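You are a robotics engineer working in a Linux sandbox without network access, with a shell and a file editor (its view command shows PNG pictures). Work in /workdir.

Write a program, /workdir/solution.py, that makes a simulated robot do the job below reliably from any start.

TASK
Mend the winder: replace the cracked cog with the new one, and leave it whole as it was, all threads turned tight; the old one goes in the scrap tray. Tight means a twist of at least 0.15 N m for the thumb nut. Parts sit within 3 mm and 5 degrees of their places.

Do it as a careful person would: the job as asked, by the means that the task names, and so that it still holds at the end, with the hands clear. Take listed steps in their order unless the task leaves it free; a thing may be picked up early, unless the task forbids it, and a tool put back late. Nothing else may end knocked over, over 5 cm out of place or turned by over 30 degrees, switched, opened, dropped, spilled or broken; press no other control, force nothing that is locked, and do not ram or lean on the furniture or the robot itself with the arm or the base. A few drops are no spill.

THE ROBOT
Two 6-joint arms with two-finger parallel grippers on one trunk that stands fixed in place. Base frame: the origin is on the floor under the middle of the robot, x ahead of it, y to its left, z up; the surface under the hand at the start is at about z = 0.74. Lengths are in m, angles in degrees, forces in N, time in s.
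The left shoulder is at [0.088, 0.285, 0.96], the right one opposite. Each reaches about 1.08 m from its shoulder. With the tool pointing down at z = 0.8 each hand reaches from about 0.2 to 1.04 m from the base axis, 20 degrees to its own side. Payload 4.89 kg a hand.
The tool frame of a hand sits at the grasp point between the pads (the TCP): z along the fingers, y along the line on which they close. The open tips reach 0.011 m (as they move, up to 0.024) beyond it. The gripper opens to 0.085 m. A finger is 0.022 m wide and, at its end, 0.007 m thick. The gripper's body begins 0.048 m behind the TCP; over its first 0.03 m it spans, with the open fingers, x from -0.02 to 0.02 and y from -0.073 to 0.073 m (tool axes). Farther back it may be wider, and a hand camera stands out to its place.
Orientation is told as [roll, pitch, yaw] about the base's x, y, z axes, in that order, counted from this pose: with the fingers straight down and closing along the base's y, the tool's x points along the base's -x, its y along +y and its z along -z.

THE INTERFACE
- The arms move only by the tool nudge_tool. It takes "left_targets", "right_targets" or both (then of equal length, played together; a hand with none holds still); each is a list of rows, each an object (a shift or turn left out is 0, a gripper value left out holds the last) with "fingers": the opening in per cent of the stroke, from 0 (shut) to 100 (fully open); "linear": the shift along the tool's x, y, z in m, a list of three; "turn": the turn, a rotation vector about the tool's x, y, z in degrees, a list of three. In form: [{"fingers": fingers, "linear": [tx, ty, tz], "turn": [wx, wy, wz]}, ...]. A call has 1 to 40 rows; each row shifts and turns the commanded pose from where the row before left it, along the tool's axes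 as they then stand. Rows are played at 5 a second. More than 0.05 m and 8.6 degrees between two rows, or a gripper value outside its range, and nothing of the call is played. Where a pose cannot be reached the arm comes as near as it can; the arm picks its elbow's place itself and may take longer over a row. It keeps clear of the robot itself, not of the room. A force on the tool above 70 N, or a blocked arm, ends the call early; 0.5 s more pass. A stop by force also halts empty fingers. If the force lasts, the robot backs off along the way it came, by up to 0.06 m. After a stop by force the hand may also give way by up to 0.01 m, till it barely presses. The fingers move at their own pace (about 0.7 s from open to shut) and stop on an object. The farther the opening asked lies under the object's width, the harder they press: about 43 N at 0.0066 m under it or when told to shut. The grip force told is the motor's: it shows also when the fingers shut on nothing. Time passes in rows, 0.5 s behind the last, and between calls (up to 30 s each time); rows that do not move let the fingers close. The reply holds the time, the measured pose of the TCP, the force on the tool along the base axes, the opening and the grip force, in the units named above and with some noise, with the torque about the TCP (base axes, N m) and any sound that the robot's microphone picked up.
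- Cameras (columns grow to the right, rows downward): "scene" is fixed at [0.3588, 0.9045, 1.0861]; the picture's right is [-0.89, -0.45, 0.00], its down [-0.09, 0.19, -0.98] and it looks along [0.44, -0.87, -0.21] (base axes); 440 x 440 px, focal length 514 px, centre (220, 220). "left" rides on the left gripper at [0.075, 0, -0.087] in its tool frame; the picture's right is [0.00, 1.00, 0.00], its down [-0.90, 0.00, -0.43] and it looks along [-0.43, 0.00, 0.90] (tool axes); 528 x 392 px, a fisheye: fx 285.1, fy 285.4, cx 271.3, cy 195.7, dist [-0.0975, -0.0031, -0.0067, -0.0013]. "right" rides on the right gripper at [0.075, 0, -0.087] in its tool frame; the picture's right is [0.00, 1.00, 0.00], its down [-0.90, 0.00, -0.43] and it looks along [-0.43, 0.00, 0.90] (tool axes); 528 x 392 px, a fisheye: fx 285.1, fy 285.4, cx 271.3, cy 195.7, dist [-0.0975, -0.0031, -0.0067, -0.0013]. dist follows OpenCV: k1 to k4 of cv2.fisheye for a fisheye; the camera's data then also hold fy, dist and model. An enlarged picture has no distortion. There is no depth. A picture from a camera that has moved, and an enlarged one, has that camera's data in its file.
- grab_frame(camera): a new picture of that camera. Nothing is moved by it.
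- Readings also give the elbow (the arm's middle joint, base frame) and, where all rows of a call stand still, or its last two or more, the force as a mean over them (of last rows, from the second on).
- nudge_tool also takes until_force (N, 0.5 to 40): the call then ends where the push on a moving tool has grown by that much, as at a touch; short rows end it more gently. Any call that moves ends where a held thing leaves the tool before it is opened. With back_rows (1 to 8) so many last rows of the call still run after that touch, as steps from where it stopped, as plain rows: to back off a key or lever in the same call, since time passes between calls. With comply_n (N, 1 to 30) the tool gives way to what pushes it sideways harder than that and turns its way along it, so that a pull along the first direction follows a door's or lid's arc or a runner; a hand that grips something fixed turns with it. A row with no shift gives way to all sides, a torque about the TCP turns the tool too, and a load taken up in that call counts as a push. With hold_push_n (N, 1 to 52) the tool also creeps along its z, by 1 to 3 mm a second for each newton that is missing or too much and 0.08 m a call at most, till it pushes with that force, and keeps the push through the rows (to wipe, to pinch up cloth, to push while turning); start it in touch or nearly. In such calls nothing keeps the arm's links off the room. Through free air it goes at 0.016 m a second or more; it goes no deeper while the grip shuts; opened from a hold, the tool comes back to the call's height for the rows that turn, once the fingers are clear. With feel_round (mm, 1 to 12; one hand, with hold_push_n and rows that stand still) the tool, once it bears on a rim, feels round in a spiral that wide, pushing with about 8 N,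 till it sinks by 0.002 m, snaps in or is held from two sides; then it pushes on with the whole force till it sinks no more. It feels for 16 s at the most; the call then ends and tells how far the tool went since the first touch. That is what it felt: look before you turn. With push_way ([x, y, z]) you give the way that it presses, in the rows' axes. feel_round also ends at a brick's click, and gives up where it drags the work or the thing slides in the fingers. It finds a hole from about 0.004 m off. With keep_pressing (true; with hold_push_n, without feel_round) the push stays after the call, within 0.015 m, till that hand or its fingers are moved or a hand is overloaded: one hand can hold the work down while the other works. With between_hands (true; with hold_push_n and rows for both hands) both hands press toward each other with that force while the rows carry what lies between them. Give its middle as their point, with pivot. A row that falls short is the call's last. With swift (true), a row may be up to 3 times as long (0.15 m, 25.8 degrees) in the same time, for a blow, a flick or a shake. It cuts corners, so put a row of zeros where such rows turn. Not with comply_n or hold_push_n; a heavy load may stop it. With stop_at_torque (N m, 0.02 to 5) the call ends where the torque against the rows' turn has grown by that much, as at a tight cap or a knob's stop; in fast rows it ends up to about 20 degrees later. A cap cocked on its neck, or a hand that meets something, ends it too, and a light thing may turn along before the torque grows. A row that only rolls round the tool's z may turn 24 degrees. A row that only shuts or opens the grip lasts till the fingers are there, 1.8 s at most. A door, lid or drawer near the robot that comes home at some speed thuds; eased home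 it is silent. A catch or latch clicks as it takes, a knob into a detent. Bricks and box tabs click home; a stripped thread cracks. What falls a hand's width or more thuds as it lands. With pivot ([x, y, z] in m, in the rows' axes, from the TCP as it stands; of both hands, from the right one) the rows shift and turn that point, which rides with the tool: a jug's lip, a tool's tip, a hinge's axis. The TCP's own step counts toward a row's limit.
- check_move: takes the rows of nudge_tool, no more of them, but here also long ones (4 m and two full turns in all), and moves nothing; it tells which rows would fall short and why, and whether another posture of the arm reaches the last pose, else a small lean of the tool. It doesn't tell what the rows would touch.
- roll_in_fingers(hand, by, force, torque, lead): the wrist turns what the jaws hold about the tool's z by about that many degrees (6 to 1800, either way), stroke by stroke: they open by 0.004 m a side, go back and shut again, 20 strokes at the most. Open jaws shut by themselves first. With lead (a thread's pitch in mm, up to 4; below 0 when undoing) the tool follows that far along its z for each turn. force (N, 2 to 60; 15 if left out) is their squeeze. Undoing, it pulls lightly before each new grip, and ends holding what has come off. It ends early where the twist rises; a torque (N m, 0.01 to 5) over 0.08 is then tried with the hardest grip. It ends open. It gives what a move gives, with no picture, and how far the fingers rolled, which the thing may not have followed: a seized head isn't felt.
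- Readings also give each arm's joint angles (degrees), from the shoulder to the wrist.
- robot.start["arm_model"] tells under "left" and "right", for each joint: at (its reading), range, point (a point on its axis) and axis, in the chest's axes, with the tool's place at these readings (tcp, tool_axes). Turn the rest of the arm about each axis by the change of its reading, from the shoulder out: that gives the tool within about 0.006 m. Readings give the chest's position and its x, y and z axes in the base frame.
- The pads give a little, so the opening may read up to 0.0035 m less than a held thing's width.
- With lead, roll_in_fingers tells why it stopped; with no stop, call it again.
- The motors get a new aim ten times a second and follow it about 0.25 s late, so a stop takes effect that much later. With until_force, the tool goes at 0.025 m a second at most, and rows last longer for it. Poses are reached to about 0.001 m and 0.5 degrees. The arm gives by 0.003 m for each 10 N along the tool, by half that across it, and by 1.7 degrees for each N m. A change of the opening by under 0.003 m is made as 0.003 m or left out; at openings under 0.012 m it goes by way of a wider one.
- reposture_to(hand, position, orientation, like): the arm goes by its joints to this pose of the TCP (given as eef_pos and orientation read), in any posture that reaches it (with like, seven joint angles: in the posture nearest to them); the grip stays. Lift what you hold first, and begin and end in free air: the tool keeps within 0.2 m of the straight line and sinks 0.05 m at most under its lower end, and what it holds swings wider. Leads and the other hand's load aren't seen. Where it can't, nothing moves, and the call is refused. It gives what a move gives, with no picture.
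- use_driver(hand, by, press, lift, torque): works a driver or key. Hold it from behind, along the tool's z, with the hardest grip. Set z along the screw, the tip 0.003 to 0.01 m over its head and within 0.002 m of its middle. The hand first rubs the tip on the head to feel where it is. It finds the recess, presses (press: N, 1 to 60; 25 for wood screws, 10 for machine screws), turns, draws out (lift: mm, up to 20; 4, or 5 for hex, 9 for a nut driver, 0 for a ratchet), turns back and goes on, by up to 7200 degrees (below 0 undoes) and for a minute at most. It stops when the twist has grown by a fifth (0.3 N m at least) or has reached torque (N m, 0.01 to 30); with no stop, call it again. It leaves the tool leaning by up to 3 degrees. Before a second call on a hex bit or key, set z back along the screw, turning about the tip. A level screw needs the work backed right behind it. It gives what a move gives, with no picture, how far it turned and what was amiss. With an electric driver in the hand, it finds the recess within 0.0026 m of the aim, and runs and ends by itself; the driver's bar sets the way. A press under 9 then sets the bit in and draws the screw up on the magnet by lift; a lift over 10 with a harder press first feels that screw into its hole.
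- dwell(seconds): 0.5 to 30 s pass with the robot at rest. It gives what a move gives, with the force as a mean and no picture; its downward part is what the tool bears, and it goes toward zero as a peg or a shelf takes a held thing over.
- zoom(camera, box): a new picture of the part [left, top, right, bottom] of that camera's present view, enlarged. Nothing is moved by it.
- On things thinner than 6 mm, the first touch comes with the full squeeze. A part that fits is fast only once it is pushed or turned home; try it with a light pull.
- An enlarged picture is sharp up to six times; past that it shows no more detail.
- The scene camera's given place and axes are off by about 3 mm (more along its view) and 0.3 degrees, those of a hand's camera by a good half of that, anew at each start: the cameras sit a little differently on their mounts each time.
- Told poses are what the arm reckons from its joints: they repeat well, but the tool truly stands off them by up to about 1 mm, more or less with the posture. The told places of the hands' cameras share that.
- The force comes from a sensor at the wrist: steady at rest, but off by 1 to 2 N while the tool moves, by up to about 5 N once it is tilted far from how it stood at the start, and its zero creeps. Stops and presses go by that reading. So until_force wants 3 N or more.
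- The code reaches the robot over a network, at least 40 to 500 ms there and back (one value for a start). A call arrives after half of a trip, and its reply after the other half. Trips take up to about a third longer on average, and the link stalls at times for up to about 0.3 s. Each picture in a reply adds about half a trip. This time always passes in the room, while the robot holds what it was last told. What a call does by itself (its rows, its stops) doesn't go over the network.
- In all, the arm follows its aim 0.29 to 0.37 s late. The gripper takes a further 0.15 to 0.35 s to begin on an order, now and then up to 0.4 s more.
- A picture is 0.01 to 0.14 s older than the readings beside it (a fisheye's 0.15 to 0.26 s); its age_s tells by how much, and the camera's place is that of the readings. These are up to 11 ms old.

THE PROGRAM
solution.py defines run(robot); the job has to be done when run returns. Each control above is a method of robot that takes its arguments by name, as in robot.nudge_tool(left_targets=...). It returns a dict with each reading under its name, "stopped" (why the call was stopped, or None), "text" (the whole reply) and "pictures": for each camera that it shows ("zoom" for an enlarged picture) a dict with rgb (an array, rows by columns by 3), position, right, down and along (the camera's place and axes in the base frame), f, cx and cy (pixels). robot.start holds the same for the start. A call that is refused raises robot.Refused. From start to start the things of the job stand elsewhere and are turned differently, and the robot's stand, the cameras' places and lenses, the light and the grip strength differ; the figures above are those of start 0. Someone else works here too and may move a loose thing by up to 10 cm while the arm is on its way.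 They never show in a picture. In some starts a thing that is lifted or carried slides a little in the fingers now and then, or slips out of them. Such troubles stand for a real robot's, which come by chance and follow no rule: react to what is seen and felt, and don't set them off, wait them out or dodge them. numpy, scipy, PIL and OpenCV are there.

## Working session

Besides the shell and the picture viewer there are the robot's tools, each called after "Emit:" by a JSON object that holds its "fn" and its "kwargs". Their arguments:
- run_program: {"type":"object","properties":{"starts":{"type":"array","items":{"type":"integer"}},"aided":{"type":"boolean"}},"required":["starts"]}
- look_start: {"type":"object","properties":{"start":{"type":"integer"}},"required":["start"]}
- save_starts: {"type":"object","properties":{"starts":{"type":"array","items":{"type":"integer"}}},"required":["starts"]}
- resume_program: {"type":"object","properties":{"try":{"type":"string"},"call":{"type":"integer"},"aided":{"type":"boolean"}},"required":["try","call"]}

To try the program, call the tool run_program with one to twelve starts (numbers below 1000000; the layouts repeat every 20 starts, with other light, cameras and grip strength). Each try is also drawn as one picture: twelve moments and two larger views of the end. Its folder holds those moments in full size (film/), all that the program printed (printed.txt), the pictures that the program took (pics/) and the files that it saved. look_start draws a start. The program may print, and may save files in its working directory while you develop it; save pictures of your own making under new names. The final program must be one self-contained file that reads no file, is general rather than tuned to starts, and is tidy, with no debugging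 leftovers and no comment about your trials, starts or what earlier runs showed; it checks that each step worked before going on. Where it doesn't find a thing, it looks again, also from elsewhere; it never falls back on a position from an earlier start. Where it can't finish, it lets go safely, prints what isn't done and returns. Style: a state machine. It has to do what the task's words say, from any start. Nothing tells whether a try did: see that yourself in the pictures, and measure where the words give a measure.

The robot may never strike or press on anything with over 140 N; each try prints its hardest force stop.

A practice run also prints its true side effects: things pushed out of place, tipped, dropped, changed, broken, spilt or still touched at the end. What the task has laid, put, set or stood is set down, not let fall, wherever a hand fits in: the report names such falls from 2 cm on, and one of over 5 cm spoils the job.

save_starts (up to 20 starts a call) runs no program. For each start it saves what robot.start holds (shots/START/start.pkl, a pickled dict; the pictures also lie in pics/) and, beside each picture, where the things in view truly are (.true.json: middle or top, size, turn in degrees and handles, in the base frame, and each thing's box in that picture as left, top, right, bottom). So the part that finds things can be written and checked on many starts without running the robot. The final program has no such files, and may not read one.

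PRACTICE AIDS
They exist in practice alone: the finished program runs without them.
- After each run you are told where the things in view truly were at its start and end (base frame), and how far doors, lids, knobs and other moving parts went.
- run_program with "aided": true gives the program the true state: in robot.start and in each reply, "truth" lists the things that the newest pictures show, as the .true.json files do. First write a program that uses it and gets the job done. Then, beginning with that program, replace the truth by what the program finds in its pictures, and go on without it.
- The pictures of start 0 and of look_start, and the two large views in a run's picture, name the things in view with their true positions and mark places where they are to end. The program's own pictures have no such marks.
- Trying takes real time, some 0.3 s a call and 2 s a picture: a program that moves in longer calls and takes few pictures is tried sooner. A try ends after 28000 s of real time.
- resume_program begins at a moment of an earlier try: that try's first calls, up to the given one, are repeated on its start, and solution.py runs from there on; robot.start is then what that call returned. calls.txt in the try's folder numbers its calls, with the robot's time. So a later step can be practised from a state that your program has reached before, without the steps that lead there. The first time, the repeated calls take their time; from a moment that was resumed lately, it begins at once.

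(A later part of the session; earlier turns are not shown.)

```bash
cd /workdir; ls; ls dev runs; cat dev/lib0.py; cat out/summ.txt | head -60
```

```text
dev
out
pics
runs
shots
solution.py
start0
dev:
e1.py
e10.py
e11.py
e2.py
e3.py
e4.py
e5.py
e6.py
e7.py
e8.py
e9.py
last.sh
lib0.py
mont.py
summ.py

runs:
002_start0
003_start0
004_start0
005_start0
006_start0
007_start0
008_start0
009_start0
010_start0
010_start1
010_start2
010_start3
010_start4
010_start5
010_start6
010_start7
011_start1
012_start1
013_start1
014_start1
import numpy as np, cv2, json, pickle
from scipy.spatial.transform import Rotation as Rot
R0=np.diag([-1.,1,-1])
def ori2R(o): return Rot.from_euler('xyz',o,degrees=True).as_matrix()@R0
def yawR(y): return ori2R([0,0,y])
class Arm:
    def __init__(s,robot,side):
        s.r=robot; s.side=side; s.last=robot.start
        s.p=np.array(robot.start[side+'_eef_pos']); s.R=ori2R(robot.start[side+'_orientation'])
    def rows(s,p,R,step=0.04,astep=8.0,fingers=None):
        p=np.array(p,float)
        rv=Rot.from_matrix(s.R.T@R).as_rotvec(degrees=True)
        n=int(max(1,np.ceil(np.linalg.norm(p-s.p)/step-1e-9),np.ceil(np.linalg.norm(rv)/astep-1e-9)))
        rows=[];pc=s.p.copy();Rc=s.R.copy();d=(p-s.p)/n
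        for i in range(n):
            lin=np.round(Rc.T@(s.p+d*(i+1)-pc),4); tu=np.round(Rot.from_matrix(Rc.T@s.R@Rot.from_rotvec(rv*(i+1)/n,degrees=True).as_matrix()).as_rotvec(degrees=True),2)
            row={'linear':lin.tolist(),'turn':tu.tolist()}
            if fingers is not None: row['fingers']=fingers
            rows.append(row); pc=pc+Rc@lin; Rc=Rc@Rot.from_rotvec(tu,degrees=True).as_matrix()
        s.p=pc;s.R=Rc
        return rows
    def go(s,p,R=None,step=0.04,fingers=None,astep=8.0,**k):
        rows=s.rows(p,s.R if R is None else R,step,astep,fingers)
        for i in range(0,len(rows),40):
            r=s.play(rows[i:i+40],**k)
            if r['stopped']: break
        return r
    def play(s,rows,**k):
        r=s.r.nudge_tool(**{s.side+'_targets':rows},**k); s.last=r
        if r['stopped']:
            if "row's line" in r['stopped']: s.p=np.array([*s.p[:2],r[s.side+'_eef_pos'][2]]); s.R=ori2R(r[s.side+'_orientation'])
            else: s.sync()
        return r
    def sync(s,r=None):
        r=r or s.last
        s.p=np.array(r[s.side+'_eef_pos']); s.R=ori2R(r[s.side+'_orientation'])
    def show(s,tag='',r=None):
        r=r or s.last; k=s.side
        print(tag,'t',r['t'],'pos',r[k+'_eef_pos'],r[k+'_orientation'],'F',r[k+'_force'],'M',r[k+'_moment'],'w',r[k+'_grip_width'],r[k+'_grip_force'],'stop',r['stopped'])
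    def grip(s,f,n=1):
        return s.play([{'fingers':f}]*n)
def save(name,pic):
    cv2.imwrite(name+'.png',pic['rgb'][:,:,::-1])
    json.dump({k:(v.tolist() if hasattr(v,'tolist') else v) for k,v in pic.items() if k!='rgb'},open(name+'.json','w'))
def project(pic,P):
    P=np.atleast_2d(P)-pic['position']
    x,y,z=P@pic['right'],P@pic['down'],P@pic['along']
    if pic.get('model')=='fisheye':
        r=np.hypot(x,y)+1e-12; th=np.arctan2(r,z); k=pic['dist']
        td=th*(1+k[0]*th**2+k[1]*th**4+k[2]*th**6+k[3]*th**8)
        return np.stack([pic['cx']+pic['f']*td*x/r,pic['cy']+pic['fy']*td*y/r],-1)
    return np.stack([pic['cx']+pic['f']*x/z,pic['cy']+pic.get('fy',pic['f'])*y/z],-1)
def truth(r,name):
    return [t for t in r['truth'] if t['name']==name]
def zoom_at(robot,cam,P,half,name,ref=None):
    ref=ref or robot.grab_frame(camera=cam)['pictures'][cam]
    u,v=project(ref,P)[0]
    H,W=ref['rgb'].shape[:2]
    u=min(max(u,half),W-half); v=min(max(v,half),H-half)
    r=robot.zoom(camera=cam,box=[int(u-half),int(v-half),int(u+half),int(v+half)])
    if name: save(name,r['pictures']['zoom'])
    return r['pictures']['zoom']
def tprint(r,names=None):
    for t in r.get('truth',[]):
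        if names is None or t['name'] in names: print('   T',{k:v for k,v in t.items() if k not in('box',)})
import builtins
_log=open('log.txt','w')
def print(*a,**k): builtins.print(*a,file=_log,flush=True)
def tprint(r,names=None):
    for t in r.get('truth',[]):
        if names is None or t['name'] in names: print('   T',t['name'],t.get('centre'),'yaw',t.get('yaw'),'tilt',t.get('tilt'),t.get('foot_top_z'),{k:v for k,v in t.items() if k not in('box','name','centre','yaw','tilt','foot_top_z','size')} or '')
def extra(r):
    return ' | '.join(l for l in r['text'].split('\n') if not l.startswith(('t:','left_','right_','chest','left joints','right joints')))
def settle(A,p,R=None,n=2):
    p=np.array(p,float); R=A.R if R is None else R
    for i in range(n):
        k=A.side
        e=p-np.array(A.last[k+'_eef_pos']); eR=R@ori2R(A.last[k+'_orientation']).T
        if np.linalg.norm(e)<0.00025 and Rot.from_matrix(eR).magnitude()<0.003: break
        A.go(A.p+e,eR@A.R)
    A.p=p; A.R=R

rng=np.random.default_rng(0)
def fine(A,p,tol=0.00025,n=8):
    p=np.array(p,float); R=A.R
    for i in range(n):
        e=p-np.array(A.last[A.side+'_eef_pos'])
        if np.hypot(e[0],e[1])<tol and abs(e[2])<0.0007: break
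        A.go(A.p+e*[1,1,abs(e[2])>0.0005],R@Rot.from_rotvec([*rng.uniform(-.12,.12,2),0],degrees=True).as_matrix() if i>1 else R)
    return i
-- 0 [0.4897, 0.3711, 0.9971] [0.5605, -0.0074, 1.0485] [0.0, -0.1, 0.0] [0.1, 0.0, -0.1] [-0.0, 0.0002, 0.96] [0.3588 0.9045 1.0861]
    cog (0.569, 0.102, 0.761) [0.035, 0.035, 0.042] -102.0 [0.74, 0.782]
    cracked cog (0.7, 0.212, 0.785) [0.035, 0.035, 0.042] -90.0 [0.764, 0.806]
    crank (0.7, 0.307, 0.819) [0.061, 0.026, 0.048] -90.0 [0.795, 0.843]
    gear cover (0.7, 0.26, 0.78) [0.243, 0.048, 0.009] -90.0 [0.776, 0.785]
    large gear (0.7, 0.29, 0.785) [0.119, 0.119, 0.042] -90.0 [0.764, 0.806]
    scrap tray (0.738, -0.049, 0.752) [0.11, 0.11, 0.025] -56.0 [0.74, 0.765]
    thumb nut (0.7, 0.154, 0.79) [0.025, 0.025, 0.01] -90.0 [0.785, 0.794]
    thumb nut (0.7, 0.367, 0.79) [0.025, 0.025, 0.01] -90.0 [0.785, 0.794]
    winder base (0.703, 0.243, 0.811) [0.284, 0.138, 0.142] -90.0 [0.74, 0.882]
    yarn core (0.7, 0.212, 0.841) [0.052, 0.052, 0.095] -90.0 [0.794, 0.889]
-- 1 [0.5737, 0.489, 1.0535] [0.6061, -0.1497, 1.0906] [-0.1, 0.1, 0.1] [0.1, 0.0, 0.1] [-0.0001, -0.0001, 0.9602] [0.2443 0.856  1.2306]
    cog (0.541, -0.012, 0.761) [0.035, 0.035, 0.042] -110.0 [0.74, 0.782]
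    crank (0.65, 0.207, 0.819) [0.061, 0.026, 0.048] -90.0 [0.795, 0.843]
    gear cover (0.65, 0.16, 0.78) [0.243, 0.048, 0.009] -90.0 [0.776, 0.785]
    large gear (0.65, 0.19, 0.785) [0.119, 0.119, 0.042] -90.0 [0.764, 0.806]
    leaflet (0.864, 0.023, 0.873) [0.42, 0.193, 0.265] -90.0 [0.74, 1.005]
    scrap tray (0.675, -0.082, 0.752) [0.11, 0.11, 0.025] 101.0 [0.74, 0.765]
    thumb nut (0.65, 0.054, 0.79) [0.025, 0.025, 0.01] -90.0 [0.785, 0.794]
    thumb nut (0.65, 0.267, 0.79) [0.025, 0.025, 0.01] -90.0 [0.785, 0.794]
    yarn core (0.65, 0.112, 0.841) [0.052, 0.052, 0.095] -90.0 [0.794, 0.889]
-- 2 [0.4809, 0.2877, 1.0799] [0.6349, -0.2082, 0.9896] [0.0, 0.0, -0.1] [0.0, 0.0, 0.0] [-0.0001, -0.0001, 0.9599] [0.4152 0.7931 1.2585]
    cog (0.482, 0.136, 0.761) [0.035, 0.035, 0.042] -85.0 [0.74, 0.782]
    crank (0.65, 0.157, 0.819) [0.061, 0.026, 0.048] -90.0 [0.795, 0.843]
    gear cover (0.65, 0.11, 0.78) [0.243, 0.048, 0.009] -90.0 [0.776, 0.785]
    large gear (0.65, 0.14, 0.785) [0.119, 0.119, 0.042] -90.0 [0.764, 0.806]
    scrap tray (0.674, -0.224, 0.752) [0.11, 0.11, 0.025] -120.0 [0.74, 0.765]
    thumb nut (0.65, 0.004, 0.79) [0.025, 0.025, 0.01] -90.0 [0.785, 0.794]
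    thumb nut (0.65, 0.217, 0.79) [0.025, 0.025, 0.01] -90.0 [0.785, 0.794]
    winder base (0.653, 0.093, 0.811) [0.284, 0.138, 0.142] -90.0 [0.74, 0.882]
    yarn core (0.65, 0.062, 0.841) [0.052, 0.052, 0.095] -90.0 [0.794, 0.889]
-- 3 [0.439, 0.4139, 1.0567] [0.6391, -0.1307, 1.0248] [0.1, 0.0, 0.0] [0.0, 0.1, 0.0] [0.0001, -0.0001, 0.9599] [0.5038 1.0069 1.1939]
    cog (0.751, 0.011, 0.761) [0.035, 0.035, 0.042] 106.0 [0.74, 0.782]
    crank (0.75, 0.307, 0.819) [0.061, 0.026, 0.048] -90.0 [0.795, 0.843]
    gear cover (0.75, 0.26, 0.78) [0.243, 0.048, 0.009] -90.0 [0.776, 0.785]
    large gear (0.75, 0.29, 0.785) [0.119, 0.119, 0.042] -90.0 [0.764, 0.806]
    scrap tray (0.86, -0.079, 0.752) [0.11, 0.11, 0.025] -73.0 [0.74, 0.765]
    thumb nut (0.75, 0.154, 0.79) [0.025, 0.025, 0.01] -90.0 [0.785, 0.794]
    thumb nut (0.75, 0.367, 0.79) [0.025, 0.025, 0.01] -90.0 [0.785, 0.794]
    yarn core (0.75, 0.212, 0.841) [0.052, 0.052, 0.095] -90.0 [0.794, 0.889]
-- 4 [0.5055, 0.2419, 1.0175] [0.6247, -0.1575, 1.0429] [0.0, 0.0, -0.1] [0.0, 0.0, -0.1] [-0.0001, -0.0001, 0.9601] [ 0.2408 -0.7137  1.0852]
    cog (0.681, -0.099, 0.761) [0.035, 0.035, 0.042] -5.0 [0.74, 0.782]
    cracked cog (0.75, 0.062, 0.785) [0.035, 0.035, 0.042] -90.0 [0.764, 0.806]
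    crank (0.75, 0.157, 0.819) [0.061, 0.026, 0.048] -90.0 [0.795, 0.843]
    gear cover (0.75, 0.11, 0.78) [0.243, 0.048, 0.009] -90.0 [0.776, 0.785]
    large gear (0.75, 0.14, 0.785) [0.119, 0.119, 0.042] -90.0 [0.764, 0.806]
    scrap tray (0.652, -0.225, 0.752) [0.11, 0.11, 0.025] -109.0 [0.74, 0.765]
    thumb nut (0.75, 0.004, 0.79) [0.025, 0.025, 0.01] -90.0 [0.785, 0.794]
    thumb nut (0.75, 0.217, 0.79) [0.025, 0.025, 0.01] -90.0 [0.785, 0.794]
    winder base (0.753, 0.093, 0.811) [0.284, 0.138, 0.142] -90.0 [0.74, 0.882]
    yarn core (0.75, 0.062, 0.841) [0.052, 0.052, 0.095] -90.0 [0.794, 0.889]
-- 5 [0.5063, 0.3827, 1.0004] [0.5545, -0.0798, 1.0852] [0.0, 0.0, -0.1] [0.1, 0.0, -0.1] [0.0, 0.0002, 0.9599] [0.0753 0.734  1.0425]
    cog (0.729, -0.019, 0.761) [0.035, 0.035, 0.042] -164.0 [0.74, 0.782]
    cracked cog (0.7, 0.212, 0.785) [0.035, 0.035, 0.042] -90.0 [0.764, 0.806]
    crank (0.7, 0.307, 0.819) [0.061, 0.026, 0.048] -90.0 [0.795, 0.843]
    gear cover (0.7, 0.26, 0.78) [0.243, 0.048, 0.009] -90.0 [0.776, 0.785]
    large gear (0.7, 0.29, 0.785) [0.119, 0.119, 0.042] -90.0 [0.764, 0.806]
    scrap tray (0.598, 0.014, 0.752) [0.11, 0.11, 0.025] -165.0 [0.74, 0.765]
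    thumb nut (0.7, 0.154, 0.79) [0.025, 0.025, 0.01] -90.0 [0.785, 0.794]
    thumb nut (0.7, 0.367, 0.79) [0.025, 0.025, 0.01] -90.0 [0.785, 0.794]
```

View /workdir/start0/pics/000_scene.png

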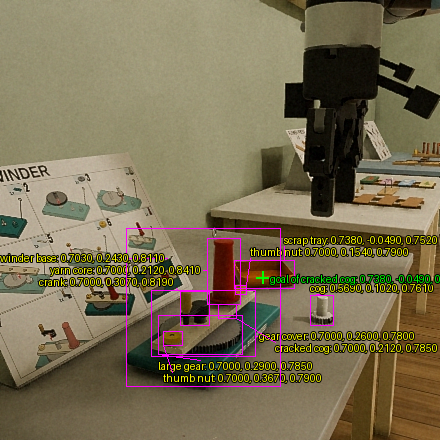

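```bash
cd /workdir; cat dev/e11.py dev/mont.py dev/last.sh; ls runs/003_start0 runs/007_start0 runs/008_start0 runs/004_start0 runs/006_start0; cat shots/0/pics/000_left.json; python3 dev/mont.py out/m.png 4 0.75 shots/{0,1,2,3,4,5,6,7,8,9,10,11}/pics/000_left.png
```

```text
def run(robot):
    L=Arm(robot,'left')
    def pic(n):
        r=robot.grab_frame(camera='left'); save(n,r['pictures']['left']); return r
    def T(name,near=None):
        t=truth(pic('x'),name)
        if near is not None: t.sort(key=lambda a:np.linalg.norm(np.array(a['centre'][:2])-near))
        return np.array(t[0]['centre'][:2])
    def pick(xy,z,yaw,op):
        L.go([*L.p[:2],0.9]); L.go([*xy,0.9],yawR(yaw),fingers=op); L.go([*xy,z]); settle(L,[*xy,z],yawR(yaw)); L.grip(0); L.show('grip')
    def feel(f,w=4):
        r=L.play([{}]*3,hold_push_n=f,feel_round=w); L.sync(r); L.show('feel'); print('   ',extra(r))
    pick([0.541,-0.012],0.784,0,45)
    L.go([0.541,-0.012,0.84]); L.go([0.6535,0.112,0.84]); L.go([0.6535,0.112,0.82],step=0.002,until_force=4); L.show('touch')
    feel(12); tprint(pic('x'),['cog','large gear'])
    L.grip(45)
    pick([0.65,0.46],0.763,-90,80)
    L.go([0.65,0.46,0.84]); L.go([0.651,0.158,0.84]); g=T('large gear'); 
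    L.go([g[0]+0.001,g[1]-0.033,0.834]); L.go([*L.p[:2],0.79],step=0.003,until_force=8); L.show('touch')
    feel(15); tprint(pic('x'),['gear cover','cog','large gear'])
    L.grip(80)
    for k,(xy,y,off) in enumerate([([0.542,0.122],-0.1065,0),([0.542,0.2],0.1065,0.001)]):
        pick(xy,0.7645,0,45); L.go([*xy,0.825]); c=T('gear cover')+[off,y]
        L.go([*c,0.825],yawR(90)); fine(L,[*c,0.822]); L.go([*L.p[:2],0.81],step=0.001,until_force=4); L.show('nut touch')
        ref=pic(f'n{k}'); tprint(ref,['thumb nut'])
        p=L.p.copy()
        for s in range(16):
            z=p[2]-0.0005*s
            if s==0:
                r=L.go([*p[:2],z-0.0015],yawR(-89.9),astep=15,stop_at_torque=0.25)
            else:
                L.grip(0)
                r=L.go([*p[:2],z-0.0005],yawR(-89.9),astep=20 if s<11 else 6,stop_at_torque=0.2)
            L.show(f'stroke {s}'); print('   ',extra(r)[:150])
            if s<3 or s>10: tprint(pic('x'),['thumb nut'])
            if r['stopped']: break
            L.grip(42); L.go([*p[:2],z-0.0005],yawR(0),astep=23); L.go(L.p,yawR(90),astep=23)
        L.play([{}]*3); L.show('still')
        L.grip(42)
    for name,xy,z,yaw,op,y,dz in [('yarn core',[0.511,0.28],0.806,0,80,-0.048,0.054),('crank',[0.531,0.381],0.767,-90,60,0.03,0.055)]:
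        pick(xy,z,yaw,op); L.go([*xy,z+dz+0.02]); c=T('gear cover')+[0,y]
        L.go([*c,z+dz+0.02]); fine(L,[*c,z+dz+0.014])
        for i in range(12):
            L.go(L.p-[0,0,0.002]); L.show('push'); print('   ',extra(L.last)) if extra(L.last) else 0
            if L.last['left_force'][2]>22: break
        tprint(pic('x'),[name])
        L.go([*L.p[:2],z+dz]); L.grip(op); L.go([*L.p[:2],0.93]); tprint(pic('x'),[name,'gear cover'])
import sys,cv2,numpy as np
out=sys.argv[1]; n=int(sys.argv[2]); sc=float(sys.argv[3]); fs=sys.argv[4:]
ims=[cv2.imread(f) for f in fs]
h=max(i.shape[0] for i in ims); w=max(i.shape[1] for i in ims)
a=[]
for f,i in zip(fs,ims):
    b=np.zeros((h,w,3),np.uint8); b[:i.shape[0],:i.shape[1]]=i
    b=cv2.resize(b,None,fx=sc,fy=sc,interpolation=cv2.INTER_AREA if sc<1 else cv2.INTER_CUBIC)
    cv2.putText(b,f.split('/')[-1][:-4],(3,12),cv2.FONT_HERSHEY_SIMPLEX,0.45,(0,255,255),1); a.append(b)
while len(a)%n: a.append(np.zeros_like(a[0]))
cv2.imwrite(out,np.vstack([np.hstack(a[i:i+n]) for i in range(0,len(a),n)]))
ls -d /workdir/runs/* | sort -t/ -k4 -n | tail -${1:-1}
runs/003_start0:
a0.json
a0.png
a1.json
a1.png
a2.json
a2.png
a3.json
a3.png
a4.json
a4.png
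a5.json
a5.png
a6.json
a6.png
a7.json
a7.png
a8.json
a8.png
calls.txt
film
film.png
pics
printed.txt
solution.py

runs/004_start0:
b0.json
b0.png
b1.json
b1.png
b2.json
b2.png
b3.json
b3.png
b4.json
b4.png
b5.json
b5.png
b6.json
b6.png
b7.json
b7.png
b8.json
b8.png
calls.txt
film
film.png
pics
printed.txt
solution.py

runs/006_start0:
c02.json
c02.png
c03.json
c03.png
c04.json
c04.png
c05.json
c05.png
c10.json
c10.png
c12.json
c12.png
c13.json
c13.png
c14.json
c14.png
c15.json
c15.png
calls.txt
film
film.png
log.txt
pics
printed.txt
solution.py

runs/007_start0:
calls.txt
d0.json
d0.png
d1.json
d1.png
d2.json
d2.png
d3.json
d3.png
d4.json
d4.png
d5.json
d5.png
d6.json
d6.png
d7.json
d7.png
d8.json
d8.png
d9.json
d9.png
da.json
da.png
db.json
db.png
dc.json
dc.png
dd.json
dd.png
de.json
de.png
film
film.png
log.txt
pics
printed.txt
solution.py

runs/008_start0:
calls.txt
d4.json
d4.png
d5.json
d5.png
d6.json
d6.png
d7.json
d7.png
d8.json
d8.png
d9.json
d9.png
da.json
da.png
db.json
db.png
dc.json
dc.png
film
film.png
log.txt
pics
printed.txt
solution.py
{"position": [0.4146, 0.3717, 1.0841], "right": [0.0008, 1.0, 0.0019], "down": [0.9024, -0.0015, 0.431], "along": [0.431, 0.0014, -0.9024], "f": 285.1, "cx": 271.3, "cy": 195.7, "fy": 285.4, "dist": [-0.0975, -0.0031, -0.0067, -0.0013], "model": "fisheye", "age_s": 0.235}
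```

View /workdir/out/m.png

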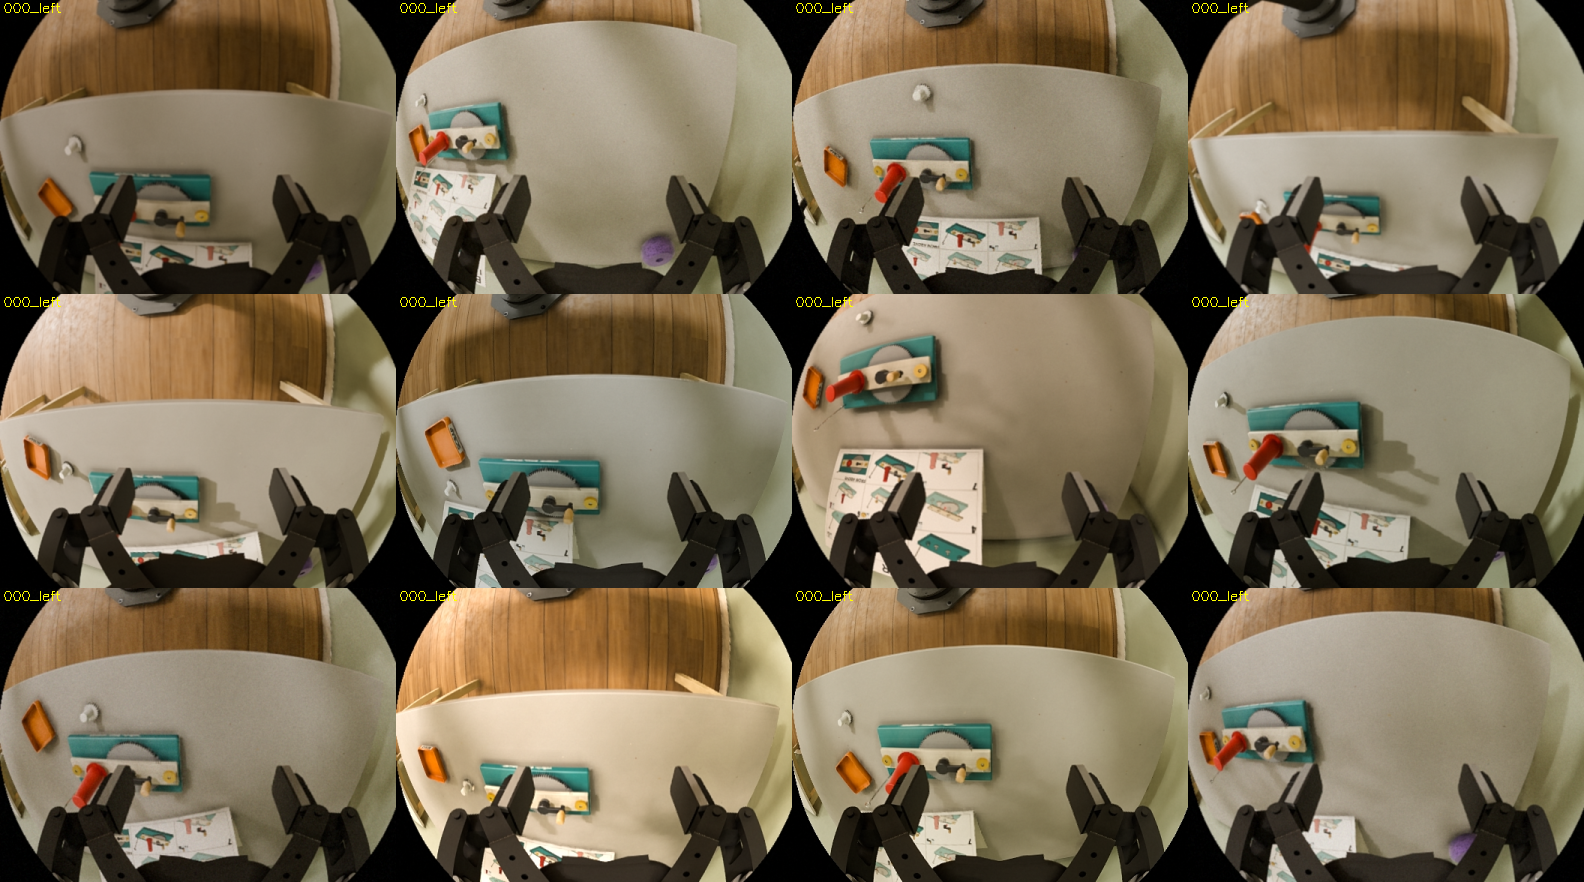

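```bash
cd /workdir; python3 dev/mont.py out/m.png 3 1 runs/003_start0/a?.png; python3 dev/mont.py out/m2.png 4 0.75 runs/007_start0/d?.png
```

```text
(no output)
```

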